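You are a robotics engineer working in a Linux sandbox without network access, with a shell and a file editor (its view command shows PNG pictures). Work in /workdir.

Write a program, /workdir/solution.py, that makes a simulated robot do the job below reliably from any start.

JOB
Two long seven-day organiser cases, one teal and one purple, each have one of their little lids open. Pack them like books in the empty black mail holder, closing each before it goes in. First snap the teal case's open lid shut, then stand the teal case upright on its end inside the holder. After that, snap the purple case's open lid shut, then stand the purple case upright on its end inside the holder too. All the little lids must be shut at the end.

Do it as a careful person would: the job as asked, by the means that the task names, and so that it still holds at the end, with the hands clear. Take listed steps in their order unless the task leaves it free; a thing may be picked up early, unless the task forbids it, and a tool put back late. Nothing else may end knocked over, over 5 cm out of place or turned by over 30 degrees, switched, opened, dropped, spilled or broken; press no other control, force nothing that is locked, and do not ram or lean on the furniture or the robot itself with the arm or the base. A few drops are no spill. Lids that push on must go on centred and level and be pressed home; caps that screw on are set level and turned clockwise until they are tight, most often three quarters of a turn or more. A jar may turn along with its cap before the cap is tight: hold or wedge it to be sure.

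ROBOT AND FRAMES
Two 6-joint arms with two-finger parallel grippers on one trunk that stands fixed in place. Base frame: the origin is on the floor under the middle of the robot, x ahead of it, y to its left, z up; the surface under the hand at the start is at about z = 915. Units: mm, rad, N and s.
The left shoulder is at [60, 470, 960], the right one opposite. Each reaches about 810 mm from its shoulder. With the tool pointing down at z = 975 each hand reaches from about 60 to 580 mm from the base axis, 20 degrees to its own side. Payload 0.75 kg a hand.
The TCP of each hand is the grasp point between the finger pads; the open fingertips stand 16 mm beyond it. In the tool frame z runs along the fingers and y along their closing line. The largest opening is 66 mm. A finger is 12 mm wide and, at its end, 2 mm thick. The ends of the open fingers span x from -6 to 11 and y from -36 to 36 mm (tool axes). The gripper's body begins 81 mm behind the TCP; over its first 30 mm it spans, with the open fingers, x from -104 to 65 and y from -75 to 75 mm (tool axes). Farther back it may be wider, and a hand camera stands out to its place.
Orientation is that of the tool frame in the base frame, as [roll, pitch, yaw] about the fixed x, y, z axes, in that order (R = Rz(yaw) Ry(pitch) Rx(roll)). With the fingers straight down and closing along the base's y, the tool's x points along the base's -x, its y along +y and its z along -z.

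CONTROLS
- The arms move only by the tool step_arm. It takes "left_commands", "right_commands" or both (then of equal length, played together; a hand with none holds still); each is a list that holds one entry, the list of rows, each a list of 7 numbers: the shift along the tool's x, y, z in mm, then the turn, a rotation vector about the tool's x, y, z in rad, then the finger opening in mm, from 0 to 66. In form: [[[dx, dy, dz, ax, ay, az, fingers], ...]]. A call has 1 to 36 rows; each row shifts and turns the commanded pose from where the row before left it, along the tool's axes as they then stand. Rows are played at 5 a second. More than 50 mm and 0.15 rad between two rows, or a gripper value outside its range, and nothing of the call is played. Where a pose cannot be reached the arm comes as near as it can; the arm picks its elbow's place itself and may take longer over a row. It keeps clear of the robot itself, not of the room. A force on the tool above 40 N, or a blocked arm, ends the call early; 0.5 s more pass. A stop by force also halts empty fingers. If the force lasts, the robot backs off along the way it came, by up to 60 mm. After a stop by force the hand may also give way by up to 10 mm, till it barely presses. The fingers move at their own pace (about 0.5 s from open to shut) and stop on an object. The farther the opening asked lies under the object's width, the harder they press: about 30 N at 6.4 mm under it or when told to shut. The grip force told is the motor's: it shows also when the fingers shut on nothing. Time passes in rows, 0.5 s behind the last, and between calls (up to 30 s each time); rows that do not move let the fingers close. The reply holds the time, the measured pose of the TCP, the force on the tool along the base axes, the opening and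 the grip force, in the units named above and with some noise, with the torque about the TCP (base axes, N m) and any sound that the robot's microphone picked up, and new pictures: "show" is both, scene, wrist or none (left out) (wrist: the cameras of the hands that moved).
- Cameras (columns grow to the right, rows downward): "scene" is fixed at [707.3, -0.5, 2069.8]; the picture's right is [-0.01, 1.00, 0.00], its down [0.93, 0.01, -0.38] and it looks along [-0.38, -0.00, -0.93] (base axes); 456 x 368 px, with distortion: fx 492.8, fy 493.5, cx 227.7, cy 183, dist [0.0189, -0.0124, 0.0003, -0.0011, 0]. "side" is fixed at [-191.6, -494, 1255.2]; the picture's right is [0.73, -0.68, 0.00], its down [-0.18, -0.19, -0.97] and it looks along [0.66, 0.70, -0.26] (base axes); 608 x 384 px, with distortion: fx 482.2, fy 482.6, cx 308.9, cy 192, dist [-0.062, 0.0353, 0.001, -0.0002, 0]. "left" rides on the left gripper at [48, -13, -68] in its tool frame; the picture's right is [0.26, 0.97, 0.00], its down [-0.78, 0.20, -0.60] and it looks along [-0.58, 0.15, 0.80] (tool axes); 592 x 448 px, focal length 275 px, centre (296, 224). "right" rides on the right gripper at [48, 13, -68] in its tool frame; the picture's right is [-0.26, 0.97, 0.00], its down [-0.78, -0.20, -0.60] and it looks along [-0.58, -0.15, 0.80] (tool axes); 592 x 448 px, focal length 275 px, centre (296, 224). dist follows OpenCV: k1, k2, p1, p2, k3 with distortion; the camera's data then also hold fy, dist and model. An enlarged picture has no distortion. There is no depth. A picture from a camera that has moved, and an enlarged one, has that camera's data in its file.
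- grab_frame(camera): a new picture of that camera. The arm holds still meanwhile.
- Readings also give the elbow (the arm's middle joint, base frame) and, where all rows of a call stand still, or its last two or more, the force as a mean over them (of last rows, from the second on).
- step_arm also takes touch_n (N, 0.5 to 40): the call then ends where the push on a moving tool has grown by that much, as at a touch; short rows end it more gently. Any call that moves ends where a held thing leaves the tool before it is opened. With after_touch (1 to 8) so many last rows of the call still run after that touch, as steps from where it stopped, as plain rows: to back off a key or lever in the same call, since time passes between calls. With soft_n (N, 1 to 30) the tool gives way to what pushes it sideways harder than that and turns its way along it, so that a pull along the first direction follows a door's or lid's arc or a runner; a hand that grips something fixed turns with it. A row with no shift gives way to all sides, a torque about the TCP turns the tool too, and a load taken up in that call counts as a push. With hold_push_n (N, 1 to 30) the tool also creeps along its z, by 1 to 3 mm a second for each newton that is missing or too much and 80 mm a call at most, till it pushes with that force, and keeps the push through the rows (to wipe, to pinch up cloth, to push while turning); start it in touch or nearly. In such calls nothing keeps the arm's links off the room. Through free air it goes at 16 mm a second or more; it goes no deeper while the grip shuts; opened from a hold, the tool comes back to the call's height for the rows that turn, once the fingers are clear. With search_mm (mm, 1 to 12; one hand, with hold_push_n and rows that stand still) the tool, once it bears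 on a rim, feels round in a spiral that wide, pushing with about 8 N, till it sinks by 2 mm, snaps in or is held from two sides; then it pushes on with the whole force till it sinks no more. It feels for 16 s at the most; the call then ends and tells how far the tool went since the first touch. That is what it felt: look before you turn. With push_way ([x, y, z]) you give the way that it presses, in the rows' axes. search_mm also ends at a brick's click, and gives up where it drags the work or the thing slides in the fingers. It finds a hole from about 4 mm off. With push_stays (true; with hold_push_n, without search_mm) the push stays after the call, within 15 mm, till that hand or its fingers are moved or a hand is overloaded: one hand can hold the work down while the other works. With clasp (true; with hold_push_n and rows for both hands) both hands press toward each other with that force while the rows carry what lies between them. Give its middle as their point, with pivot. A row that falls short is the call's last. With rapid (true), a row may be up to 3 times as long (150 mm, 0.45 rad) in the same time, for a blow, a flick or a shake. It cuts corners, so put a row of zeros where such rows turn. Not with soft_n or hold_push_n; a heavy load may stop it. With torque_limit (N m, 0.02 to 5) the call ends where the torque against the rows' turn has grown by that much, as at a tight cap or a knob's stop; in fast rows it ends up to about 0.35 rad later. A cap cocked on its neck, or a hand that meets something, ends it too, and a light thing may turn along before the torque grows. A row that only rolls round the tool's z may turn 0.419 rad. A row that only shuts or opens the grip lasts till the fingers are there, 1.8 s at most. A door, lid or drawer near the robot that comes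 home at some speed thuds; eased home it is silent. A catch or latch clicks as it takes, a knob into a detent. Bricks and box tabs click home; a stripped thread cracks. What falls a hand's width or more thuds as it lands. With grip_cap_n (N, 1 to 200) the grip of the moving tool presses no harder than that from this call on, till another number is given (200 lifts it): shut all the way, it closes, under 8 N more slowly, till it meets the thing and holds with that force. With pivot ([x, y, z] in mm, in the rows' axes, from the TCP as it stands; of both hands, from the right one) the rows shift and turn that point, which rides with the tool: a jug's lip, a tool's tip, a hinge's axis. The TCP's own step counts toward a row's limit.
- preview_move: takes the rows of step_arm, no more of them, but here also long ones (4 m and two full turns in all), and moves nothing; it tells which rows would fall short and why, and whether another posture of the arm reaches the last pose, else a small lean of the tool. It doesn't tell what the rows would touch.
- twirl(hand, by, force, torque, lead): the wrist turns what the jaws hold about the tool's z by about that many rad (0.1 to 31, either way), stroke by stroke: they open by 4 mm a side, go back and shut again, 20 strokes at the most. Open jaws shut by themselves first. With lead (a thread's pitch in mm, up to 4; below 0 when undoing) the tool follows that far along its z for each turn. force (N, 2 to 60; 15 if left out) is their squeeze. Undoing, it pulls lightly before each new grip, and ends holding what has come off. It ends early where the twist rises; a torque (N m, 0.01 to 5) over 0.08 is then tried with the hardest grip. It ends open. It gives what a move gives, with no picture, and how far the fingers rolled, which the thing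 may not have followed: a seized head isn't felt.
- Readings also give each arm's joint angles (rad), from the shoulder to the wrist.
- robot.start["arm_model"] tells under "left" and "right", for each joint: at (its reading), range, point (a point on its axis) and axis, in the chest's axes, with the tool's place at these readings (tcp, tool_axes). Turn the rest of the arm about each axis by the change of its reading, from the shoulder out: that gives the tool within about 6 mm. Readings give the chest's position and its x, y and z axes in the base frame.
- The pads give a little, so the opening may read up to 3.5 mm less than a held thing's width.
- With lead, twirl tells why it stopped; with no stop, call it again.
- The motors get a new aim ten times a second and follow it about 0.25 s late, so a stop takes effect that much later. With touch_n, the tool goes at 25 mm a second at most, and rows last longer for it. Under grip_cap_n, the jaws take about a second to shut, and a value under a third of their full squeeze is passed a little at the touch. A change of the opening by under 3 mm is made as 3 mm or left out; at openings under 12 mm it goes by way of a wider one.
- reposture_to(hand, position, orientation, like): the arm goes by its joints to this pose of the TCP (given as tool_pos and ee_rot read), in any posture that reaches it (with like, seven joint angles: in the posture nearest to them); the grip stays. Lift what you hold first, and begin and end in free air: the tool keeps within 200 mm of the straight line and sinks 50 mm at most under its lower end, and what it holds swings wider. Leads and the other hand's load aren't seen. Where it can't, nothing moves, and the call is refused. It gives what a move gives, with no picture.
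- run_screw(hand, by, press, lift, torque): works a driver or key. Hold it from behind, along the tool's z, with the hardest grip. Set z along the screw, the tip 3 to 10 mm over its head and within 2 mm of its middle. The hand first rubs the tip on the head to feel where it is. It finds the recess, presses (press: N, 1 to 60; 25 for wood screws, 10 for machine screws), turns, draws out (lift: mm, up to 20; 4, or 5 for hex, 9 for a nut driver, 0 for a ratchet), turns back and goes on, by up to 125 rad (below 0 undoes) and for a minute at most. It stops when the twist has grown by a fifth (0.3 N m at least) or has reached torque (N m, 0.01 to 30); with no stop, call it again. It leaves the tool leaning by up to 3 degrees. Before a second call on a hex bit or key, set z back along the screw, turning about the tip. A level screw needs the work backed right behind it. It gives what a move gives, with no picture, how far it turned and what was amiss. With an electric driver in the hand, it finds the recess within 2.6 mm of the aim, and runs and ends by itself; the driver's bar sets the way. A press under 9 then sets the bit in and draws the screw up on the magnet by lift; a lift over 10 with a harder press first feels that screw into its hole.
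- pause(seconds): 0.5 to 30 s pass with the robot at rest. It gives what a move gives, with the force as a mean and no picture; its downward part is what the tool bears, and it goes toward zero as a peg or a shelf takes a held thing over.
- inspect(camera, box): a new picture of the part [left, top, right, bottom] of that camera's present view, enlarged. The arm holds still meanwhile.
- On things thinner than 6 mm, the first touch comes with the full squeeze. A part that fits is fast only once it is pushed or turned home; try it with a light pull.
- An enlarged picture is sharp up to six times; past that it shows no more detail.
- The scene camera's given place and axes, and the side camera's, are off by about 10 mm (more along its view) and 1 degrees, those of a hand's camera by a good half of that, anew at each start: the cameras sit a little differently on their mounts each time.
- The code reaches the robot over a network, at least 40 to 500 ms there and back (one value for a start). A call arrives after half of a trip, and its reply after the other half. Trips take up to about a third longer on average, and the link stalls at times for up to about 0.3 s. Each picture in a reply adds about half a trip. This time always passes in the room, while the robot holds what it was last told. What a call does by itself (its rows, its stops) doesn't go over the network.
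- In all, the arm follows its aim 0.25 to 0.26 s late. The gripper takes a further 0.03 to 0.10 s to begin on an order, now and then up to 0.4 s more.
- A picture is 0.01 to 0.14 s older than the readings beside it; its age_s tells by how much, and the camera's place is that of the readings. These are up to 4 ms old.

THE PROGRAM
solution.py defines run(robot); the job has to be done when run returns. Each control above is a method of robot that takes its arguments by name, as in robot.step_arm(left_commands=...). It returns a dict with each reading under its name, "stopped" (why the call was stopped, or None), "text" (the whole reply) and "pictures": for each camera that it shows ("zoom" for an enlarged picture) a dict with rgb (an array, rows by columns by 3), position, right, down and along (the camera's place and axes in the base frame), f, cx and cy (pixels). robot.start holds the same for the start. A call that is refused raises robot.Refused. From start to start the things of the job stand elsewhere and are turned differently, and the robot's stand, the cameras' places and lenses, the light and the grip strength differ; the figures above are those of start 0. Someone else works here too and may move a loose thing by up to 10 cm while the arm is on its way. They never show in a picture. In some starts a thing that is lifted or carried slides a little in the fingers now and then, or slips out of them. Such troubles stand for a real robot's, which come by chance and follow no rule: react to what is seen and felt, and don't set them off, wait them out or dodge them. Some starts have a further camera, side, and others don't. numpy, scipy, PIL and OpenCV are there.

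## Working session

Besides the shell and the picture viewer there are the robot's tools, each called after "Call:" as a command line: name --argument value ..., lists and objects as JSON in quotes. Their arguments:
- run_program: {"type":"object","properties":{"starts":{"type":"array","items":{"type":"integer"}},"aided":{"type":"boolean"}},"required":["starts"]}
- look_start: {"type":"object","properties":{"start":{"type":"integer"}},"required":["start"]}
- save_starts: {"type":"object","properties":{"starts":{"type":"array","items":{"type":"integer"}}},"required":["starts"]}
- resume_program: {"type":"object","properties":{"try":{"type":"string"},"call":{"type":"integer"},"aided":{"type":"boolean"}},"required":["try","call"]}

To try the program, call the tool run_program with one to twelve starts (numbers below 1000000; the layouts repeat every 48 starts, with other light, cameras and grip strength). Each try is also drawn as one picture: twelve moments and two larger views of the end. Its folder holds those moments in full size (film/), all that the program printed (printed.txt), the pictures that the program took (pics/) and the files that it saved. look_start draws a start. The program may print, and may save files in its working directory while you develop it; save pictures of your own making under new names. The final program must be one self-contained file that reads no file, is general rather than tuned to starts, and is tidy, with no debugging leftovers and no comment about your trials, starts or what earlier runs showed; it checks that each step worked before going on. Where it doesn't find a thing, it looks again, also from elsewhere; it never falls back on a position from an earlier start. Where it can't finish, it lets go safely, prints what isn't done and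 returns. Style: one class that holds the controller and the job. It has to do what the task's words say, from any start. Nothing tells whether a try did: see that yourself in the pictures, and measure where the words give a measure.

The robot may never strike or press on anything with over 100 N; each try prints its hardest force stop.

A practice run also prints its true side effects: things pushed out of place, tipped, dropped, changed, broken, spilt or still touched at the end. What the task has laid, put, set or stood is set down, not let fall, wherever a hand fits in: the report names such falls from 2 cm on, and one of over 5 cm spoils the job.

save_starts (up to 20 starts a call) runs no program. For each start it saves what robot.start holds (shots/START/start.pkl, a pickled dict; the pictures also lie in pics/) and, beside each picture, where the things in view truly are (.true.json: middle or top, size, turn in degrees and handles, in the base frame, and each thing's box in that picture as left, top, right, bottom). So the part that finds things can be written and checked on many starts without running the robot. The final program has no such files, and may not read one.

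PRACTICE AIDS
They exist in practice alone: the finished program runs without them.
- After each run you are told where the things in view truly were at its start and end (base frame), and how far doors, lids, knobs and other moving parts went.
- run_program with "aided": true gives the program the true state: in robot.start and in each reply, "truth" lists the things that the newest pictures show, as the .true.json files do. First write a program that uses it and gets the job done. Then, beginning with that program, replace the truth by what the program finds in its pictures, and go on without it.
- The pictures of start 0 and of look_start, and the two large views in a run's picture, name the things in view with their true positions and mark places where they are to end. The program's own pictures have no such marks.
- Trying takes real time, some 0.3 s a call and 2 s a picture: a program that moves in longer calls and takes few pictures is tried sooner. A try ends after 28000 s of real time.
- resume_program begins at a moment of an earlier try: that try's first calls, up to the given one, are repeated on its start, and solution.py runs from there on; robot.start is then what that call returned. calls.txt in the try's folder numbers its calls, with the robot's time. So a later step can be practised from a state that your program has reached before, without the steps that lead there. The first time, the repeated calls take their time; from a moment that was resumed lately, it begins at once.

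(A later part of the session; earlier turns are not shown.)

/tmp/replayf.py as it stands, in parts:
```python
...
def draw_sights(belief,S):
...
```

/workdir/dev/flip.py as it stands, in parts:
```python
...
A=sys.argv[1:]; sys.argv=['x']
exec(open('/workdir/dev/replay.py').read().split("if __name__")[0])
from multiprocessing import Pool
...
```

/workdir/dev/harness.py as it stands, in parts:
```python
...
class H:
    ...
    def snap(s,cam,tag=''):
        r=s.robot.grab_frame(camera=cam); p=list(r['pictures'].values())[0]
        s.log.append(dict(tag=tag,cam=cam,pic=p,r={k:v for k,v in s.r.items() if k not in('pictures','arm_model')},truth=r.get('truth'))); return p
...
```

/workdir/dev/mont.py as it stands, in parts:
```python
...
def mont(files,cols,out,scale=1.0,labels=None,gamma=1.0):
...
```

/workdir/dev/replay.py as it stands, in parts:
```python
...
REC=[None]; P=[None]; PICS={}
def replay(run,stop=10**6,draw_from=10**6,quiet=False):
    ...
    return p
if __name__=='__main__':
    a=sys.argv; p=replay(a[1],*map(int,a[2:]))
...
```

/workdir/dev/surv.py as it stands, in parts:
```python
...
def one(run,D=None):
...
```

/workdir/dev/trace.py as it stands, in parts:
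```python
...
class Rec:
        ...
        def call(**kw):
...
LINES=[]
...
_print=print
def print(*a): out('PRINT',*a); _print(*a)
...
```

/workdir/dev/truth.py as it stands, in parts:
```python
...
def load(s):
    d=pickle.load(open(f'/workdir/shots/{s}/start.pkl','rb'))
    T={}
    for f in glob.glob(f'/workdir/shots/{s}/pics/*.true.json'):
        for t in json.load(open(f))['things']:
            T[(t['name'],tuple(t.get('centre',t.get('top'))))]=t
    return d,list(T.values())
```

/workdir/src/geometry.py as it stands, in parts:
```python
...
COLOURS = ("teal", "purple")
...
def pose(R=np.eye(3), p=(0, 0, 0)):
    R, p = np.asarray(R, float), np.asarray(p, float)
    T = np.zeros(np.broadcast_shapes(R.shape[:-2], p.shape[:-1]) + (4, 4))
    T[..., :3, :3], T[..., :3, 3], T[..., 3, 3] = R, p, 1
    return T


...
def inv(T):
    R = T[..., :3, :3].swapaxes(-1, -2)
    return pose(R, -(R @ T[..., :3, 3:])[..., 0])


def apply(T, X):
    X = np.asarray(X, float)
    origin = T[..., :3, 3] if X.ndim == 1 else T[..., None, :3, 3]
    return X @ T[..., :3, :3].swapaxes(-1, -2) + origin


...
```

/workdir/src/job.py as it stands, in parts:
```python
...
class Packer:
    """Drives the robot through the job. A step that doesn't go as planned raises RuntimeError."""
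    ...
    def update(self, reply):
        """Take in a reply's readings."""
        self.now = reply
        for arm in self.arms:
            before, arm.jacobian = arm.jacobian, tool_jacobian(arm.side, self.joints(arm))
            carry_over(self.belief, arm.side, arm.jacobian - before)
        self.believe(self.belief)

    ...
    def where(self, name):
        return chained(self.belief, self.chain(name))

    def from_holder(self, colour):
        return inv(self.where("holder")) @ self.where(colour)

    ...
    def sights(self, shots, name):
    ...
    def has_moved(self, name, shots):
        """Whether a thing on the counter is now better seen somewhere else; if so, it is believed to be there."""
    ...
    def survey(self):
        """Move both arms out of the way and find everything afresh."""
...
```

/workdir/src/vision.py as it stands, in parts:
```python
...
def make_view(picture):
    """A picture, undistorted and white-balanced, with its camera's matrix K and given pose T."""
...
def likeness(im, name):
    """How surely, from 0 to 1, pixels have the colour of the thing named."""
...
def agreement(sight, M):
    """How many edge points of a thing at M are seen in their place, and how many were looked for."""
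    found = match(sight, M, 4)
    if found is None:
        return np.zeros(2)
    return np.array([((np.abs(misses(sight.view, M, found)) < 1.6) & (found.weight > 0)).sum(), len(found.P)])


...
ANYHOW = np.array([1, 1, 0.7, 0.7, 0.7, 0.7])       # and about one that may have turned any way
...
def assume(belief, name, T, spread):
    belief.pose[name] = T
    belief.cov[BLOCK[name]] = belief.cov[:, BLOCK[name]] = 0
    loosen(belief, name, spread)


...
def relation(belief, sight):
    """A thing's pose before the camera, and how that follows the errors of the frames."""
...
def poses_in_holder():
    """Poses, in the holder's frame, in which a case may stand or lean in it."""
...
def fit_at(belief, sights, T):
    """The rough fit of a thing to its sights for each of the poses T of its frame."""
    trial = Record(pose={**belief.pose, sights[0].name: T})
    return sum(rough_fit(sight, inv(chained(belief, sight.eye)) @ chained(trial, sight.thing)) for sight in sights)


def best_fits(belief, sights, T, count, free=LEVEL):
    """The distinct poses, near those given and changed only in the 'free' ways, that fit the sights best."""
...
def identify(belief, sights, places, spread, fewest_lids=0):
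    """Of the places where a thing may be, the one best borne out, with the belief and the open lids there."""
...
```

View /tmp/a.png

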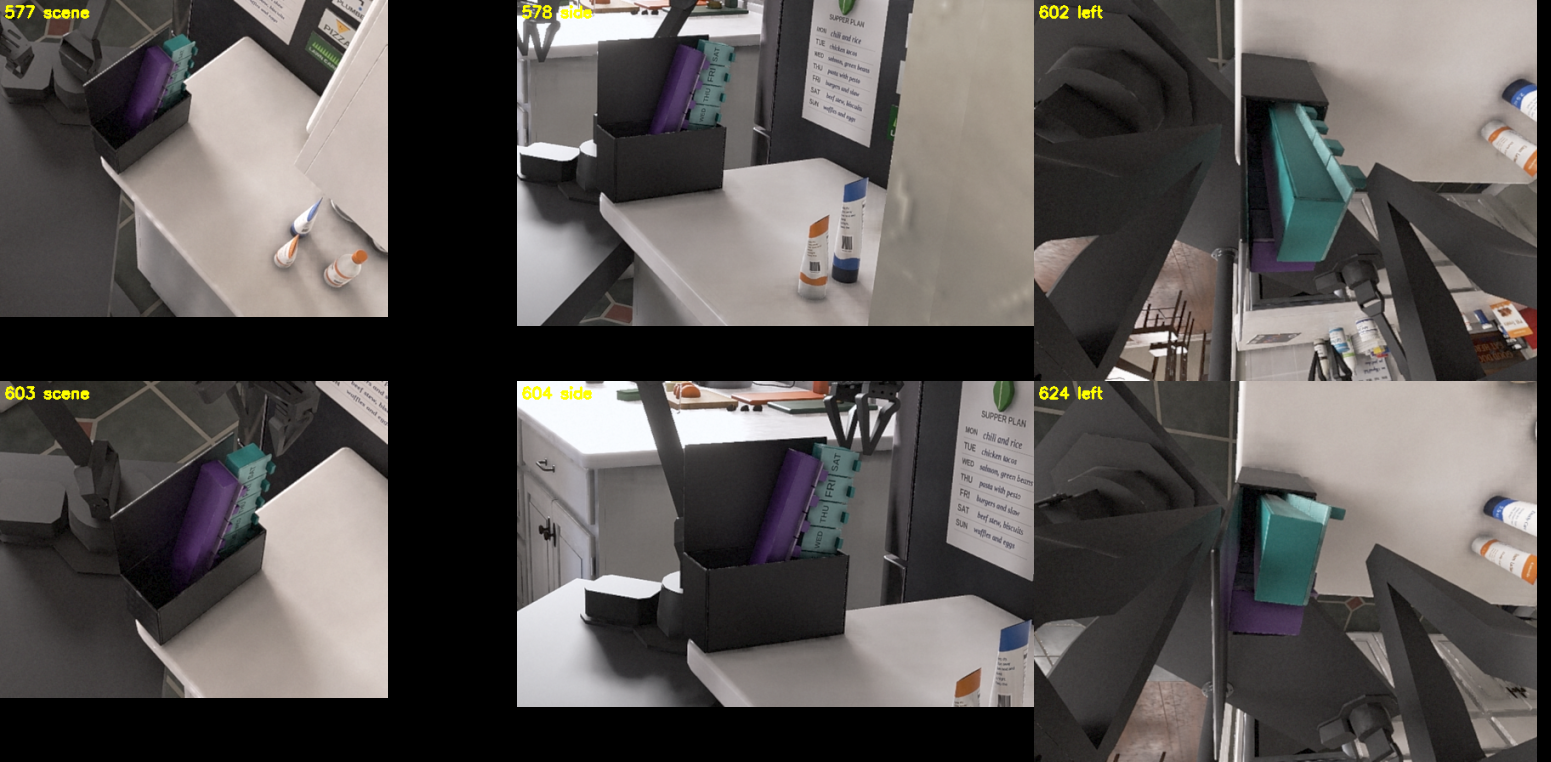

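```bash
cd /workdir; export OMP_NUM_THREADS=1 OPENBLAS_NUM_THREADS=1; ls dev; cat dev/faults.py | head -60; cat > dev/snap.py <<'EOF'
# snap.py RUN call,call,...: replays a run and pickles the Packer (and the shots) at the surveys' wide shots ending at these calls
import sys
A=sys.argv[1:]; sys.argv=['x']
exec(open('/workdir/dev/replay.py').read().split("if __name__")[0])
calls=list(map(int,A[1].split(','))); _ws=Packer.wide_shots
def ws(s,margin,boxes=()):
    shots=_ws(s,margin,boxes)
    if boxes and any(abs(REC[0].n-c)<=1 for c in calls):
        os.makedirs('/tmp/snap',exist_ok=True); d={k:v for k,v in vars(s).items() if k!='robot'}
        pickle.dump((d,shots),open(f'/tmp/snap/{A[0]}_{REC[0].n}.pkl','wb')); _print('saved',REC[0].n)
    return shots
Packer.wide_shots=ws
replay(A[0],max(calls)+2,quiet=True)
EOF
timeout 570 python -W ignore dev/snap.py 020_start376 578,615,636,658,680,708,736,773,798 2>&1 | grep -v setback
```

```text
a.txt
ajar.py
b.txt
band.py
band2.py
calls.py
cams.pkl
carry.py
col.py
d1.py
d2.py
dbg.py
exp1.py
exp2.py
exp3.py
f1.py
f2.py
f3.py
faults.py
findtest.py
fing.py
flip.py
fric.py
fric2.py
fric3.py
fz.py
graspinfo.py
harness.py
harness2.py
hist.py
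hv.py
jumps.py
kin.py
layouts.pkl
layouts.py
lens.py
lens2.py
lens3.py
lens4.py
lens5.py
lensdata.py
m1.png
m2.png
m3.png
mk.sh
mkfaults.py
mock.py
mockall.sh
mont.py
multi.py
mv.sh
near.py
p1.py
p2.py
p2a.txt
p2b.txt
p3.py
p4.py
p5.py
pressinfo.py
prog.py
rect.py
replay.py
skewfit.py
slides.py
stops.py
sub.py
summ.py
summ2.py
surv.py
t10.py
t11.py
t12.py
t13.py
t2.py
t3.py
t4.py
t5.py
t6.py
t7.py
t8.py
t9.py
t_kin.py
tp.py
tr.sh
trace.py
truth.py
v1.py
v2.py
v3.pkl
v3.py
v3.txt
v4.py
v5.py
vis.py
weak.py
KEYS={0: [385, -34, 400, -130, 375, 120], 1: [508, 95, 555, -46, 392, 138], 2: [440, 215, 445, 120, 251, 279], 3: [523, -74, 376, -225, 375, 15], 4: [402, 31, 450, -80, 425, 170], 5: [421, 168, 517, 111, 286, 244], 7: [514, -34, 501, -118, 475, 120], 8: [304, 178, 380, 67, 216, 244], 9: [455, -62, 378, -166, 375, 70], 10: [342, 148, 414, 48, 251, 209], 11: [400, 274, 395, 69, 216, 244], 12: [359, 226, 414, 120, 216, 244], 13: [400, -20, 463, -122, 375, 120], 14: [475, -108, 366, -224, 375, 20], 15: [358, -48, 320, -172, 325, 70], 16: [312, 216, 410, 156, 216, 315], 17: [371, 216, 465, 132, 286, 315], 18: [381, -156, 381, -273, 375, -30], 19: [332, 201, 390, 84, 216, 244], 20: [392, -104, 409, -220, 375, 20], 21: [464, -115, 374, -198, 375, 20], 22: [373, -134, 435, -213, 375, 20], 23: [402, 216, 426, 88, 286, 244], 24: [528, 165, 485, -34, 322, 138], 25: [518, -96, 439, -213, 375, 20], 26: [403, 233, 452, 127, 286, 315], 27: [511, -77, 468, -212, 375, 20], 28: [375, 189, 410, 85, 216, 244], 29: [314, -210, 350, -280, 325, -31], 32: [370, -165, 400, -230, 375, 20], 33: [357, 190, 482, 74, 286, 244], 34: [473, -45, 500, -130, 475, 120], 35: [339, -242, 506, -268, 425, -30], 36: [322, -158, 358, -275, 325, -30], 38: [435, -97, 397, -215, 375, 20], 39: [497, 53, 516, -92, 322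, 67], 40: [315, 266, 443, 218, 216, 315], 41: [357, -155, 332, -285, 325, -30], 43: [485, -102, 548, -195, 475, 20], 44: [325, -84, 380, -189, 325, 70], 45: [347, 142, 410, 85, 216, 244], 47: [373, -142, 375, -279, 325, -30], 6: [495, -127, 434, -239, 375, 20], 30: [366, -28, 400, -130, 375, 120], 31: [450, -125, 309, -263, 325, -30], 37: [404, 32, 400, -130, 375, 120]}
FAULTS={36: 'side1', 43: 'side1', 47: 'side1', 13: 'drop', 14: 'lean', 21: 'case', 20: 'holder', 18: 'side3'}

def fault_of(s):
    if not hasattr(s,'fault'):
        P=[true_pose(s.robot.start.get('truth') or [],c) for c in('teal','purple','holder')]
        x=np.concatenate([T[:2,3] if T is not None else [np.nan]*2 for T in P]); k=min(KEYS,key=lambda k: np.nansum(np.abs(x-KEYS[k]))); s.fault=FAULTS.get(k,''); out('FAULT',k,s.fault)
    return s.fault
def once(s,name):
    if fault_of(s)==name: s.fault='done'; out('INJECT',name,s.robot.n); return True
_shut=Packer.shut_lid
def shut_lid(s,c):
    way=1 if once(s,'side1') else -1 if once(s,'side3') else 0
    if not way: return _shut(s,c)
    K=s.where(c); arm=s.arms[1]; G,_,risk=grasp_choices(arm.side,0,(0,),(68,)); R=shift(z=45)@K@pose(turn(0,-way*62*DEG))
    r=risk+pick_table(arm,K[None],G,s.world(c))[0]+np.where(leeway(joints_for(arm,R@G))>0.05,0,99); G=G[r.argmin()]
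    s.reach(arm,K@G@shift(z=-55)); s.look(arm); s.move(arm,s.where(c)@G@shift(z=-34),1.5); s.move(arm,s.where(c)@G,step=6); s.grip(arm,0)
    s.move(arm,shift(z=60)@s.hand(arm),6); s.move(arm,R@G,6); s.move(arm,shift(z=-12)@R@G,4); s.grip(arm,WIDE_OPEN); s.move(arm,s.hand(arm)@shift(z=-45),8); s.move(arm,shift(z=70)@s.hand(arm),8); arm.trail.clear(); s.unsure=True
Packer.shut_lid=shut_lid
_sh=Packer.still_holds
def still_holds(s,load):
    s.parts=getattr(s,'parts',0)+1
    if s.parts==2 and once(s,'drop'):
        arm=s.held.arm; s.grip(arm,WIDE_OPEN); s.grip(arm,0)
    r=_sh(s,load)
    if not r: out('   HALT #%d'%s.robot.n)
    return r
Packer.still_holds=still_holds
_lg=Packer.let_go
def let_go(s,*a,**k):
    if is_inside(s.from_holder(s.held.colour)) and once(s,'lean'):
        arm=s.held.arm; H=s.where('holder'); K=s.from_holder(s.held.colour); P=H@shift(K[0,3],0,20)
        s.move(arm,shift(z=8)@P@pose(turn(1,-np.sign(K[0,3])*24*DEG))@inv(P)@s.hand(arm),4,8)
    return _lg(s,*a,**k)
Packer.let_go=let_go
_reach=Packer.reach
def reach(s,arm,T):
    if not s.held and s.clicks and once(s,'case'):
        K=s.where('teal'); D=shift(35,-25)@K@pose(turn(2,20*DEG))@inv(K); s.belief.pose['teal']=D@K; T=D@T
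    if s.held and once(s,'holder'):
        s.corner=s.where('holder'); D=shift(-45,-25); s.belief.pose['holder']=D@s.corner; T=D@T
    return _reach(s,arm,T)
Packer.reach=reach
```

```bash
cd /workdir; export OMP_NUM_THREADS=1 OPENBLAS_NUM_THREADS=1; cat > dev/inh.py <<'EOF'
# inh.py RUN call,call.. [draw]: the later surveys of a logged run, starting from the belief of its first survey
import sys
A=sys.argv[1:]; sys.argv=['x']
exec(open('/workdir/dev/surv.py').read())
run=A[0]; start,log=pickle.load(open(f'/workdir/runs/{run}/log.pkl','rb'))
def later(n):
    p=one(run); p.touched=set(COLOURS); p.lids={k:{} for k in p.lids}
    p.update([r for m,kw,r in log[:n] if m=='step_arm'][-1]); LINES.clear()
    shots=[]
    for m,kw,r in log[n-len(p.cameras):n]:
        assert m=='inspect'; view=make_view(r['pictures']['zoom']); shots.append((view,[kw['camera'],inv(p.cameras[kw['camera']].T)@view.T]))
    p.found=['holder']; p.wide_shots=lambda *a,**k: shots; t=time.time()
    try: p.survey()
    except End: pass
    txt=f'{n} {time.time()-t:.0f}s'
    for c in COLOURS:
        if c not in p.found: txt+=f' | {c} missing'; continue
        K=p.from_holder(c); S=p.sights(shots,c)
        txt+=f' | {c[0]} {apply(K,(0,0,13))} x{10*K[:3,0]} z{10*K[:3,2]} {p.lids[c] or ""} '+','.join('%d/%d'%tuple(agreement(x,relation(p.belief,x)[0])) for x in S)
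    return txt,draw_sights(p.belief,[s for c in COLOURS if c in p.found for s in p.sights(shots,c)])
if __name__=='__main__':
    ims=[]
    for txt,im in Pool(2).imap(later,list(map(int,A[1].split(','))),1): _print(txt,flush=True); ims+=im
    if ims: mont(ims[:6],3,'/tmp/a.png',1.0)
EOF
timeout 570 python -W ignore dev/inh.py 020_start376 578,615,708,773 2>&1 | tail
```

```text
578 25s | teal missing | p [ 12.2   0.1 123.6] x[-3.3 -0.4 -9.4] z[ 4.   9.  -1.8]  23/109,105/131
615 50s | teal missing | p [  9.4  -4.9 125.4] x[-3.8 -1.3 -9.2] z[ 4.   8.7 -2.9]  17/78,105/130
708 48s | t [64.9 -1.  97.8] x[-7.  -0.6 -7.1] z[-0.7 -9.9  1.5]  49/140,55/118 | purple missing
773 20s | teal missing | purple missing
```

```bash
cd /workdir; export OMP_NUM_THREADS=1 OPENBLAS_NUM_THREADS=1; cat > /tmp/inh2.py <<'EOF'
import sys
B=sys.argv[1:]; sys.argv=['x','020_start376']; __name__='y'
exec(open('/workdir/dev/inh.py').read())
__name__='__main__'
def setup(n):
    p=one(run); p.touched=set(COLOURS); p.lids={k:{} for k in p.lids}
    p.update([r for m,kw,r in log[:n] if m=='step_arm'][-1]); LINES.clear()
    shots=[]
    for m,kw,r in log[n-len(p.cameras):n]:
        view=make_view(r['pictures']['zoom']); shots.append((view,[kw['camera'],inv(p.cameras[kw['camera']].T)@view.T]))
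    p.found=['holder']; p.has_moved('holder',shots); return p,shots
def job(a):
    n,c=a; p,shots=setup(n); H=p.where('holder'); S=p.sights(shots,c); o=COLOURS[c=='teal']; txt=f'{n} {c}\n'
    for s in S: s.depth[cv2.dilate(likeness(s.view.im,o),np.ones((5,5)))>0.5]=0
    assume(p.belief,c,H,ANYHOW); T=best_fits(p.belief,S,H@poses_in_holder(),16,ANYHOW); F=fit_at(p.belief,S,T); best=None
    for X,f in zip(T,F):
        r=identify(p.belief,S,[X],6*ANYHOW); K0=inv(H)@X; K=inv(r.belief.pose['holder'])@r.belief.pose[c]
        txt+=f'  {f:.2f} {apply(K0,(0,0,13)).round()} x{(10*K0[:3,0]).round()} z{(10*K0[:3,2]).round()} -> {apply(K,(0,0,13)).round()} x{(10*K[:3,0]).round()} z{(10*K[:3,2]).round()} {r.score} {list(r.lids)} '+','.join('%d/%d'%tuple(agreement(x,relation(r.belief,x)[0])) for x in S)+'\n'
        if best is None or r.score>best.score: best=r
    return txt,draw_sights(best.belief,S)
ims=[]
for txt,im in Pool(2).imap(job,[(int(n),c) for n in B[0].split(',') for c in COLOURS],1): _print(txt,flush=True); ims+=im
mont(ims[:8],4,'/tmp/a.png',0.8)
EOF
timeout 570 python -W ignore /tmp/inh2.py 578,773 2>&1 | tail -80
```

```text
578 teal
  0.87 [ 74. -18. 132.] x[ 1. -1. 10.] z[-5.  8.  2.] -> [ 72. -19. 128.] x[ 1. -1. 10.] z[-5.  8.  1.] -22 [] 17/67,33/58
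  0.87 [ 78. -21. 130.] x[ -0.   1. -10.] z[-5.  8.  1.] -> [ 71. -19. 128.] x[ -1.   1. -10.] z[-5.  8.  1.] -21 [] 17/55,31/62
  0.86 [ 71. -16. 130.] x[ 1. -1. 10.] z[ 5. -8. -1.] -> [ 65. -16. 128.] x[ 2. -1. 10.] z[ 6. -8. -1.] -24 [] 17/72,95/184
  0.79 [ 77. -14. 128.] x[3. 1. 9.] z[-7.  7.  2.] -> [ 72. -17. 126.] x[ 3.  0. 10.] z[-7.  7.  2.] -10 [6] 23/80,34/78
  0.76 [ 71.  -5. 131.] x[-3.  0. -9.] z[ 8. -5. -3.] -> [ 69.  -6. 129.] x[-3. -0. -9.] z[ 9. -4. -3.] -60 [] 36/125,26/82
  0.75 [ 80.  -6. 131.] x[ 2. -1. 10.] z[ 8.  6. -1.] -> [ 77.  -6. 126.] x[ 2.  0. 10.] z[ 8.  6. -2.] 11 [] 22/62,57/85
  0.74 [ 69.  -7. 130.] x[-3. -1. -9.] z[ 8.  5. -3.] -> [ 62.  -8. 128.] x[-3. -1. -9.] z[ 8.  5. -3.] -34 [] 39/98,49/112
  0.74 [ 74. -10. 130.] x[3. 1. 9.] z[ 9. -2. -3.] -> [ 72. -13. 126.] x[ 3.  1. 10.] z[10. -2. -2.] 15 [] 60/95,43/96
  0.73 [ 86.   5. 129.] x[ 1.  0. 10.] z[-4. -9.  0.] -> [ 77.   9. 124.] x[ 1. -0. 10.] z[-3. -9.  0.] 45 [] 57/103,71/108
  0.73 [ 74. -18. 132.] x[ -3.  -1. -10.] z[-4. -9.  2.] -> [ 71. -15. 127.] x[ -2.  -1. -10.] z[-4. -9.  2.] -12 [] 27/99,51/84
  0.72 [ 81. -12. 128.] x[ 2.  1. 10.] z[ 3.  9. -1.] -> [ 76.  -9. 126.] x[ 2.  1. 10.] z[ 3. 10. -1.] 8 [] 25/60,37/56
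  0.71 [ 75. -10. 131.] x[ -2.   0. -10.] z[-9. -4.  2.] -> [ 74.  -5. 126.] x[ -2.  -0. -10.] z[-9. -4.  2.] -27 [] 73/143,50/138
  0.71 [ 78.  -4. 127.] x[-3. -1. -9.] z[-9.  3.  3.] -> [ 74. -10. 125.] x[ -3.  -0. -10.] z[-9.  2.  2.] -45 [] 46/151,66/147
  0.70 [ 77.  -6. 130.] x[ 2.  0. 10.] z[-9. -4.  2.] -> [ 75.  -6. 126.] x[ 2.  0. 10.] z[-9. -4.  2.] -28 [6] 57/146,51/132
  0.70 [ 81. -14. 128.] x[ -2.  -1. -10.] z[ 3. -9.  1.] -> [ 74. -14. 125.] x[ -2.  -1. -10.] z[  3. -10.   1.] -52 [] 23/144,65/152
  0.67 [ 70. -14. 131.] x[ -3.  -1. -10.] z[-1. 10. -1.] -> [ 70. -14. 128.] x[-3. -2. -9.] z[-1. 10. -1.] -13 [] 23/52,21/49

578 purple
  0.86 [ 13.  -2. 127.] x[ -2.   1. -10.] z[-6. -8.  1.] -> [ 20.   3. 124.] x[ -2.   0. -10.] z[-5. -9.  1.] -60 [] 25/136,34/161
  0.85 [ 11.  -4. 126.] x[4. 0. 9.] z[ 6.  7. -3.] -> [ 13.  -3. 124.] x[3. 1. 9.] z[ 7.  7. -3.] 9 [] 12/41,48/70
  0.84 [ 12.   3. 124.] x[ 3. -0.  9.] z[-4. -9.  1.] -> [ 12.   1. 125.] x[ 3. -0.  9.] z[-4. -9.  1.] 45 [] 58/151,116/157
  0.84 [ 12.  -4. 125.] x[ -3.  -0. -10.] z[ 4.  9. -1.] -> [ 12.  -1. 124.] x[-3. -0. -9.] z[ 4.  9. -2.] 57 [] 9/84,100/113
  0.83 [ 14.  -0. 125.] x[ 3. -1. 10.] z[3. 9. 0.] -> [ 22.  -1. 121.] x[ 3. -1. 10.] z[ 4.  9. -0.] 0 [] 15/87,57/84
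  0.79 [  8.  -0. 129.] x[-3. -0. -9.] z[ 9.  2. -3.] -> [ 10.   1. 124.] x[-4. -0. -9.] z[ 9.  1. -4.] 3 [] 11/43,44/64
  0.79 [  1.  -5. 134.] x[3. 0. 9.] z[ 8. -5. -3.] -> [ -2. -14. 135.] x[ 3. -0. 10.] z[ 8. -6. -3.] -29 [] 39/77,25/115
  0.78 [  5.   1. 134.] x[ -3.   0. -10.] z[ 9. -4. -3.] -> [  9.   0. 135.] x[ -3.   0. -10.] z[ 9. -3. -3.] -35 [] 20/72,37/79
  0.78 [  6.  -4. 125.] x[4. 1. 9.] z[-9. -2.  4.] -> [ 11.  -4. 124.] x[4. 1. 9.] z[-9. -2.  4.] -60 [] 43/150,32/128
  0.78 [ 12.  -5. 128.] x[ -3.   0. -10.] z[-10.  -1.   3.] -> [ 16.  -4. 123.] x[-3. -0. -9.] z[-9. -0.  3.] -60 [] 60/166,34/175
  0.76 [  2. -19. 130.] x[ 3. -0. 10.] z[ 5. -9. -2.] -> [  0. -22. 129.] x[ 3. -0. 10.] z[ 4. -9. -1.] -60 [] 28/107,67/167
  0.76 [ 13.  -2. 128.] x[ 3. -1. 10.] z[10.  1. -2.] -> [ 13.  -2. 125.] x[ 3. -1. 10.] z[10.  2. -3.] -22 [] 12/50,32/60
  0.74 [ 18. -10. 129.] x[ 2. -1. 10.] z[-5.  8.  2.] -> [ 15. -12. 128.] x[ 2. -1. 10.] z[-5.  8.  2.] -60 [] 11/90,19/118
  0.73 [ 11.  -0. 123.] x[-4. -0. -9.] z[  0. -10.   0.] -> [ 14.  -2. 123.] x[-3. -1. -9.] z[  1. -10.   0.] -27 [1] 10/111,49/117
  0.73 [  4.  -1. 130.] x[-3. -0. -9.] z[-8.  6.  2.] -> [  1.  -9. 129.] x[ -3.   0. -10.] z[-8.  6.  3.] -33 [] 27/205,37/77
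  0.69 [ 30.  -4. 127.] x[ 0.  0. 10.] z[ 8. -6. -0.] -> [ 28.  -0. 127.] x[ 1. -1. 10.] z[ 8. -6. -1.] -44 [] 25/64,27/125

773 teal
  0.65 [ 67.  -2. 104.] x[7. 1. 7.] z[-6. -3.  7.] -> [ 62.  -1. 100.] x[7. 1. 7.] z[-6. -4.  7.] -23 [] 62/123,35/94
  0.64 [ 63.  -4. 111.] x[8. 1. 6.] z[-4. -6.  7.] -> [ 56.  -1. 106.] x[8. 1. 6.] z[-4. -7.  6.] -1 [] 67/126,47/103
  0.64 [ 54. -21. 108.] x[7. 0. 7.] z[ 3. -9. -2.] -> [ 52. -19. 104.] x[7. 0. 7.] z[ 3. -9. -3.] 2 [] 41/71,60/129
  0.64 [ 65.  -5. 104.] x[-7. -0. -7.] z[-6. -3.  7.] -> [ 63.  -5. 100.] x[-8. -0. -7.] z[-6. -3.  7.] -22 [] 69/130,27/110
  0.63 [ 67. -10. 101.] x[7. 0. 7.] z[ 3.  9. -3.] -> [63. -7. 98.] x[7. 0. 7.] z[ 3.  9. -4.] -14 [] 27/62,27/60
  0.63 [ 64.  -7. 102.] x[ 8. -0.  7.] z[-5.  7.  6.] -> [ 61.  -6. 100.] x[8. 0. 6.] z[-5.  7.  6.] -33 [] 33/93,23/52
  0.63 [ 58. -14. 113.] x[-8. -1. -6.] z[ 2.  9. -4.] -> [ 53. -11. 110.] x[-8. -1. -6.] z[ 2.  9. -5.] 45 [] 46/62,43/71
  0.63 [ 63.   4. 109.] x[-8.  0. -6.] z[ 6.  4. -7.] -> [ 55.   3. 108.] x[-8. -0. -6.] z[ 6.  4. -7.] -46 [] 32/82,21/70
  0.61 [ 65. -18. 103.] x[-7. -1. -7.] z[-5.  7.  4.] -> [ 58. -16. 106.] x[-7. -1. -7.] z[-5.  8.  4.] -36 [] 34/106,21/48
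  0.61 [ 67.  -1. 104.] x[-7. -0. -7.] z[ 7. -1. -7.] -> [ 58.   4. 104.] x[-7. -0. -7.] z[ 7. -1. -7.] -22 [] 36/90,38/80
  0.60 [ 70.  -4. 100.] x[-7.  0. -7.] z[ 5. -8. -5.] -> [65. -0. 96.] x[-7. -0. -7.] z[ 5. -7. -5.] -27 [] 53/103,31/97
  0.59 [ 61.  -9. 106.] x[-7.  0. -7.] z[-7.  2.  7.] -> [ 60. -10. 102.] x[-7.  1. -7.] z[-7.  2.  7.] -60 [] 52/140,28/119
  0.59 [ 55. -11. 114.] x[8. 0. 6.] z[ 6. -1. -8.] -> [ 53.  -7. 109.] x[8. 1. 6.] z[ 6. -1. -8.] -13 [] 45/77,18/62
  0.57 [ 59.  -4. 109.] x[ 7. -1.  7.] z[ 5. -5. -6.] -> [ 55.  -3. 106.] x[ 7. -1.  7.] z[ 5. -5. -6.] -24 [] 43/80,3/53
  0.57 [70. -4. 98.] x[-7.  0. -7.] z[ -1. -10.   1.] -> [62. -2. 99.] x[-7. -0. -7.] z[ -2. -10.   2.] 60 [] 54/92,66/88
  0.44 [ 49. -15. 101.] x[-8. -1. -6.] z[-2. -9.  4.] -> [ 57. -11. 103.] x[-8. -1. -6.] z[-2. -9.  4.] -6 [] 29/99,55/86

773 purple
  0.74 [ -3.   3. 105.] x[-7.  0. -7.] z[-5. -7.  5.] -> [ -1.   8. 102.] x[-8. -0. -6.] z[-5. -6.  6.] -60 [] 48/130,20/138
  0.73 [ -0.  -3. 101.] x[7. 0. 7.] z[ 2.  9. -3.] -> [ 7. -4. 98.] x[7. 1. 7.] z[ 2.  9. -3.] -12 [] 18/58,41/72
  0.72 [ -9.  -2. 114.] x[7. 0. 7.] z[ 6. -5. -6.] -> [ -8.  -4. 113.] x[ 8. -0.  6.] z[ 5. -5. -7.] -41 [] 15/41,19/87
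  0.68 [ -4.   2. 107.] x[7. 0. 7.] z[-7. -2.  7.] -> [ -1.   3. 103.] x[8. 0. 7.] z[-6. -2.  7.] -60 [] 20/105,20/104
  0.68 [ -6.  -5. 108.] x[7. 1. 7.] z[ 7.  2. -7.] -> [ -3.  -7. 105.] x[7. 1. 7.] z[ 7.  2. -7.] -5 [] 7/32,25/37
  0.68 [ -6.   6. 111.] x[-8. -0. -6.] z[ 6.  1. -8.] -> [ -7.   4. 109.] x[-8. -0. -6.] z[ 6.  0. -8.] 0 [] 17/22,24/60
  0.67 [ -1.  -1. 106.] x[7. 0. 8.] z[-6.  5.  6.] -> [  2.  -5. 105.] x[ 7. -0.  7.] z[-6.  5.  6.] -57 [] 15/123,21/69
  0.67 [ -6.   0. 112.] x[-7. -0. -7.] z[-7.  1.  7.] -> [ -1.  -6. 106.] x[-8.  0. -6.] z[-6.  1.  8.] -60 [] 13/122,27/153
  0.65 [ -7. -11. 112.] x[-7.  0. -7.] z[-3.  9.  4.] -> [ -9. -16. 106.] x[-7. -1. -7.] z[-4.  9.  3.] -2 [] 25/138,58/88
  0.65 [ -8. -10. 113.] x[8. 1. 6.] z[ 3. -9. -3.] -> [ -7. -13. 109.] x[7. 1. 7.] z[ 3. -9. -3.] -60 [] 14/72,24/125
  0.62 [  1.   2. 101.] x[-6.  1. -8.] z[ 4. -8. -4.] -> [ -3.   0. 101.] x[-7.  1. -7.] z[ 4. -8. -5.] -44 [] 9/32,34/105
  0.60 [ -2.   7. 102.] x[-6.  2. -8.] z[  0. -10.  -2.] -> [ 1.  2. 99.] x[-6.  1. -8.] z[  1. -10.  -2.] -27 [] 17/63,47/92
  0.42 [ 16.   6. 124.] x[ 7. -0.  7.] z[-2. -9.  2.] -> [ 23.   0. 120.] x[ 7. -0.  7.] z[ -2. -10.   2.] -59 [] 40/109,42/125
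  0.39 [ 11.   6. 119.] x[-7.  1. -7.] z[ 3.  9. -2.] -> [ 19.   7. 116.] x[-7.  1. -8.] z[ 4.  9. -2.] 6 [] 15/52,62/96
  0.30 [ 14.  -8. 117.] x[ 5. -1.  8.] z[-4.  9.  3.] -> [ 18.  -7. 116.] x[ 6. -1.  8.] z[-4.  9.  3.] -60 [] 5/66,17/119
  0.26 [ 36.   2. 125.] x[ -1.   2. -10.] z[-10.  -3.   0.] -> [ 39.   2. 124.] x[ -1.   2. -10.] z[-10.  -3.   1.] -60 [] 43/133,15/185
```

View /tmp/a.png

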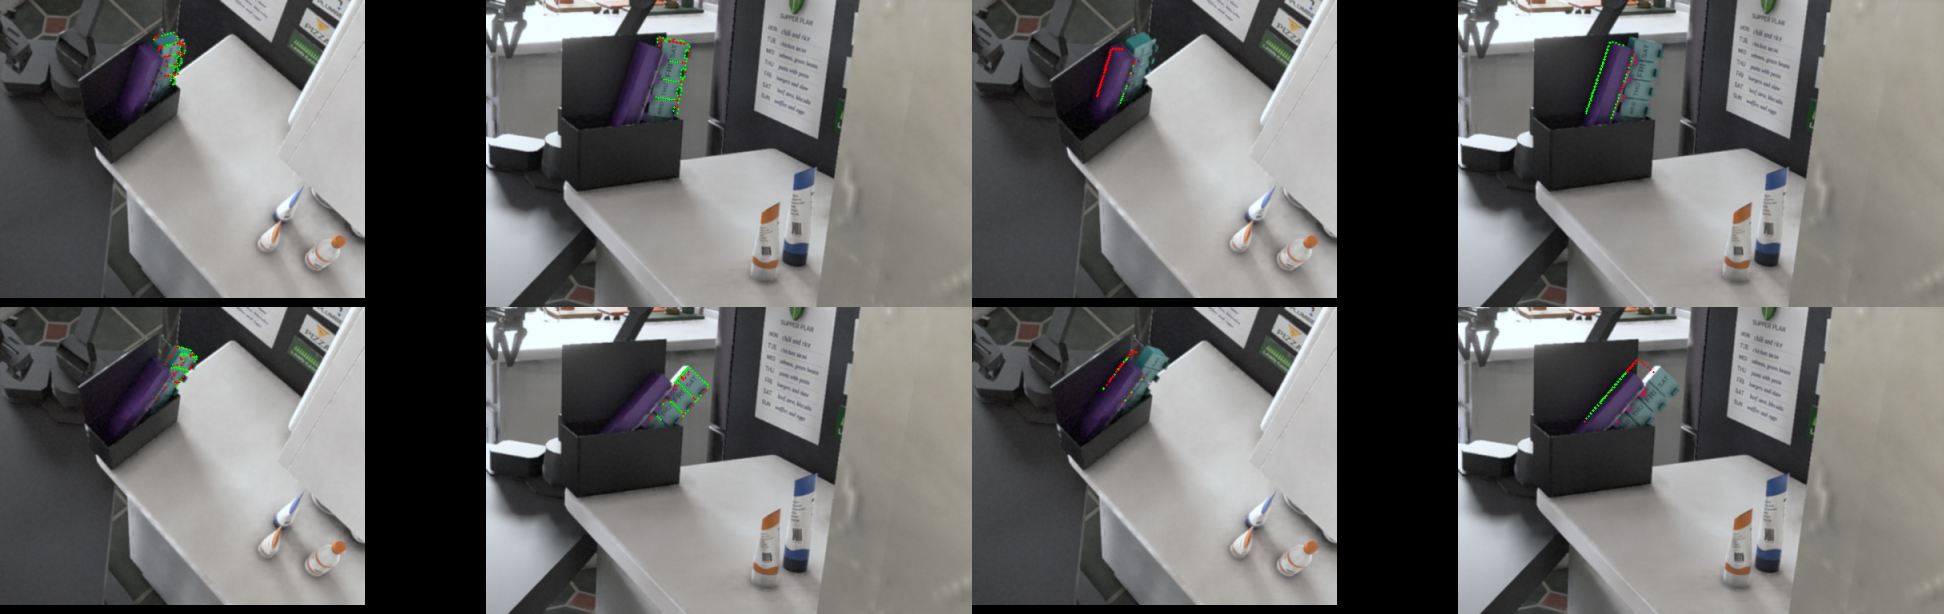

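```bash
cd /workdir; cat > /tmp/sl.py <<'EOF'
import glob,re
tot=0; runs=0; slippy=set()
for f in sorted(glob.glob('runs/*/trace.txt')):
    run=f.split('/')[1]
    if run<'014': continue
    runs+=1; ep=None
    for l in open(f):
        if l.startswith('take'): ep=dict(n=l.split('#')[1].split()[0],c=l.split()[1],s=[],steps=[],g='')
        if ep is None: continue
        if 'plan_standing' in l: ep['g']=re.search(r'grasp (\[.*?\]) z(\[.*?\])',l).group(0) if 'grasp' in l else ''
        m=re.search(r'look #(\d+).*slip\((.*?)\|(.*?)\) w(\S+)',l)
        if m: ep['s'].append((m.group(1),list(map(float,m.group(2).split())),list(map(float,m.group(3).split()))))
        if l.split()[0] in('stand','lay_down','put_back'): ep['steps'].append(l.split()[0][0])
        end='OUT' if 'slipped out' in l else 'ok' if l.startswith('let_go') else None
        if end:
            tot+=1; big=[s for s in ep['s'] if max(map(abs,s[1]))>=5 or max(map(abs,s[2]))>=6]
            if end=='OUT' or big:
                slippy.add(run); print(run,ep['c'],ep['n'],end,''.join(ep['steps']),len(ep['s']),'first',big[0][1:] if big else '', 'at',ep['s'].index(big[0]) if big else '','last',ep['s'][-1][1:] if ep['s'] else '',ep['g'][6:])
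            ep=None
print(runs,tot,len(slippy))
EOF
python /tmp/sl.py | tr -d "," | sed 's/\.0\b//g' | cut -c1-190
```

```text
014_start55 teal 46 ok l 3 first ([-3 1 8] [-7.7 0.3 -3.7]) at 0 last ([-3 0 8] [-7.2 0.5 -3.6]) [-2.6 -4.  23. ] z[ 0.5  0.  -0.9]
014_start55 teal 85 ok s 5 first ([0 -1 -3] [7.2 1 0.1]) at 1 last ([0 -1 -3] [7.9 0.9 0.2]) [-99.  -4.  24.] z[ 0.  0. -1.]
014_start56 teal 104 OUT  0 first  at  last  [-70.1  -4.   22.9] z[ 0.7  0.  -0.7]
014_start60 teal 134 ok s 8 first ([-1 0 -2] [-8.3 -0.5 0.7]) at 5 last ([-1 0 -3] [-9.6 -0.4 0.3]) [-105.   -4.   24.] z[ 0.  0. -1.]
014_start81 purple 264 ok s 7 first ([-1 -4 -3] [7.7 -0.5 -0.5]) at 0 last ([-1 -4 -3] [7.3 -0.3 -0.5]) [-99.  -4.  24.] z[ 0.  0. -1.]
015_start242 teal 107 ok s 5 first ([-1 0 1] [-1.9 2.9 -7]) at 3 last ([-1 0 1] [-2.1 2.9 -7.4]) [-102.8   -4.    28.8] z[1.  0.  0.3]
015_start267 purple 183 ok ssp 3 first ([-12 1 3] [-4.8 28.7 4]) at 1 last ([-12 1 4] [-4.6 28.8 4.2]) [65. -4. 24.] z[ 0.  0. -1.]
015_start268 teal 93 ok s 5 first ([-1 1 -1] [-4.8 10.4 -1.3]) at 0 last ([-2 1 -5] [-10.6 13.5 1.1]) [99. -4. 24.] z[ 0.  0. -1.]
015_start277 teal 83 ok ss 6 first ([1 -3 0] [-6.6 -10.6 2.2]) at 0 last ([3 -3 -4] [-9.1 -21.5 0.1]) [-104.9   -4.    24.9] z[-0.3  0.  -1. ]
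015_start277 purple 183 ok s 5 first ([-6 -3 9] [-9.1 0.8 1.3]) at 1 last ([-6 -3 9] [-9 0.6 1]) [65. -4. 24.] z[ 0.  0. -1.]
016_start301 teal 47 OUT s 1 first  at  last ([0 -1 0] [0.4 -0.1 0.6]) [71. -4. 24.] z[ 0.  0. -1.]
016_start326 teal 69 ok ss 8 first ([-1 1 -3] [-8.7 1 0]) at 2 last ([0 1 -4] [-9.4 1.2 0.4]) [31. -4. 24.] z[ 0.  0. -1.]
016_start326 purple 189 ok s 6 first ([-0 1 3] [-6.4 -1.2 -2.4]) at 1 last ([-0 0 3] [-6.9 -0.9 -2.6]) [-36.6  -4.   23. ] z[ 0.5  0.  -0.9]
017_start339 teal 70 ok s 6 first ([-1 1 7] [0 10.2 -0.9]) at 0 last ([-0 1 8] [-3.3 10 1.4]) [99. -4. 24.] z[ 0.  0. -1.]
017_start341 purple 330 ok s 6 first ([-15 -0 -6] [-0.3 -0.2 -0.4]) at 0 last ([-15 -0 -6] [-0.1 -0.7 -0.7]) [-100.9   -4.    22.9] z[0.9 0.  0.4]
017_start344 teal 42 ok l 7 first ([-0 -0 2] [1.8 7.2 -2.5]) at 4 last ([-0 -0 2] [3.3 6.6 -2.3]) [-99.9  -4.   27.1] z[ 0.7  0.  -0.7]
017_start347 teal 70 ok ll 4 first ([1 -0 9] [0 -11.5 -2]) at 1 last ([1 -0 8] [-0 -11.5 -1.9]) [71. -4. 24.] z[ 0.  0. -1.]
017_start347 purple 225 OUT sl 2 first ([17 4 12] [17.7 64.4 8.9]) at 1 last ([17 4 12] [17.7 64.4 8.9]) [-99.  -4.  24.] z[ 0.  0. -1.]
017_start347 purple 280 ok ss 8 first ([1 -1 3] [6.8 0.7 -2.8]) at 2 last ([1 -1 3] [7.3 -1.6 -3.5]) [-65.4  -4.   26. ] z[ 0.5  0.  -0.9]
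018_start351 teal 65 ok s 7 first ([1 -1 -3] [7.4 -2.2 0.2]) at 1 last ([1 -2 -6] [10.1 -3 0.4]) [71. -4. 24.] z[ 0.  0. -1.]
018_start353 teal 53 ok lllllppp 16 first ([-4 -2 3] [11.2 19.5 3.6]) at 4 last ([-2 -2 3] [12.7 1.5 -0.4]) [-31.   0.   1.] z[0. 0. 1.]
018_start356 purple 144 ok ss 6 first ([-0 1 -4] [-8.9 1.2 -0]) at 1 last ([-0 1 -5] [-9.8 1.2 -0.1]) [65. -4. 24.] z[ 0.  0. -1.]
019_start353 teal 67 ok l 5 first ([2 1 2] [-4.9 -6.9 -1.5]) at 4 last ([2 1 2] [-4.9 -6.9 -1.5]) [-104.1   -4.    22.9] z[ 0.7  0.  -0.7]
019_start353 teal 137 OUT  0 first  at  last  [-101.2   -4.    23. ] z[1.  0.  0.3]
019_start353 teal 218 ok l 7 first ([7 2 -5] [-4.4 7 -0.8]) at 0 last ([5 1 -1] [-16 9.8 -3.1]) [-104.9    0.     2.1] z[0.3 0.  1. ]
019_start353 purple 692 OUT l 1 first  at  last ([0 -1 -0] [0.3 -0 -0.4]) [-99.4  -4.   26. ] z[ 0.5  0.  -0.9]
019_start353 purple 760 ok lll 9 first ([1 1 5] [-0.6 -9.8 -2.8]) at 1 last ([3 1 4] [-1.8 -26.9 -2.7]) [-104.1   -4.    22.9] z[ 0.7  0.  -0.7]
019_start361 teal 47 ok s 7 first ([0 -1 2] [6.2 0.6 -2.6]) at 2 last ([0 -1 2] [6.1 0.2 -2.9]) [-65.4  -4.   26. ] z[ 0.5  0.  -0.9]
019_start361 purple 149 ok s 6 first ([-1 -1 8] [-0.8 11.5 1.3]) at 0 last ([-0 -1 9] [1.6 11.2 -1.3]) [-65.  -4.  24.] z[ 0.  0. -1.]
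019_start362 purple 345 ok ss 8 first ([1 0 7] [-0.3 9.6 -1.3]) at 2 last ([-2 0 2] [-0.4 9.9 -1]) [-103.1   -4.    28.5] z[0.9 0.  0.4]
020_start371 purple 137 ok s 5 first ([0 0 9] [0 -1 -0.2]) at 0 last ([1 0 10] [-1.4 -1.3 -0.4]) [31. -4. 24.] z[ 0.  0. -1.]
020_start376 teal 44 OUT l 1 first  at  last ([-1 1 -0] [0.3 0.1 0.6]) [99.9 -4.  27.1] z[-0.7  0.  -0.7]
020_start376 purple 231 ok ll 15 first ([-1 1 6] [1.2 10.5 -1.2]) at 0 last ([-1 1 6] [-5.2 32.3 0.5]) [99. -4. 24.] z[ 0.  0. -1.]
020_start376 purple 328 OUT s 1 first  at  last ([-1 -1 -2] [0.4 -0.1 0.3]) [-65.1  -4.   24.9] z[ 0.3  0.  -1. ]
020_start376 purple 370 ok l 5 first ([-1 -1 1] [4.3 6.1 -1.8]) at 4 last ([-1 -1 1] [4.3 6.1 -1.8]) [-99.4  -4.   26. ] z[ 0.5  0.  -0.9]
020_start376 purple 420 ok l 6 first ([-0 -1 -2] [7.3 13.3 2.1]) at 0 last ([-1 -1 -3] [11.5 21.3 -0.7]) [-99.  -4.  24.] z[ 0.  0. -1.]
020_start376 purple 478 OUT ss 7 first ([1 -1 11] [6.5 6.4 -0.2]) at 0 last ([1 -1 12] [10.7 11.7 -1]) [-99.  -4.  24.] z[ 0.  0. -1.]
020_start380 purple 150 ok ss 6 first ([2 1 -3] [-7.6 -14.1 0.9]) at 1 last ([2 1 -3] [-8.4 -13.3 0.8]) [-105.   -4.   24.] z[ 0.  0. -1.]
020_start381 teal 46 ok s 6 first ([2 0 9] [-5.5 3.1 1.8]) at 0 last ([3 0 11] [-10.4 2.4 3.9]) [99.1 -4.  24.9] z[-0.3  0.  -1. ]
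020_start381 purple 257 ok sl 6 first ([3 0 2] [-1.7 -6 -4.4]) at 4 last ([3 0 2] [-1.7 -6.2 -4.3]) [-102.8   -4.    23. ] z[ 1.   0.  -0.3]
70 213 24
```

```bash
cd /workdir; export OMP_NUM_THREADS=1; cat > /tmp/lk.py <<'EOF'
import sys,pickle
exec(''.join(open(f'/workdir/src/{f}.py').read() for f in('geometry','vision')))
sys.path.insert(0,'/workdir/dev'); from mont import mont
s,log=pickle.load(open('/workdir/runs/020_start376/log.pkl','rb'))
ims=[]
for c,b in ((603,(150,60,350,300)),(604,(200,50,400,290)),(624,(200,100,400,340))):
    v=make_view(list(log[c-1][2]['pictures'].values())[0]); im=v.im[b[1]:b[3],b[0]:b[2]]
    ims.append((255*(np.clip(im,0,255)/255)**0.6).astype(np.uint8)[...,::-1])
    ims.append(np.dstack([likeness(im,'purple'),likeness(im,'teal'),likeness(im,'purple')]).__mul__(255).astype(np.uint8))
    if c==603: print(im[120,40:100:3].round().astype(int).tolist())
mont([cv2.resize(i,None,fx=1.5,fy=1.5) for i in ims],6,'/tmp/a.png',1.0)
EOF
python /tmp/lk.py
```

```text
[[7, 6, 10], [7, 5, 11], [5, 3, 9], [6, 4, 9], [7, 3, 8], [4, 3, 8], [4, 3, 8], [10, 5, 17], [11, 4, 19], [15, 6, 23], [16, 5, 25], [19, 8, 30], [24, 11, 39], [33, 18, 50], [35, 19, 54], [40, 24, 61], [43, 25, 65], [44, 27, 66], [45, 27, 68], [48, 30, 71]]
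```

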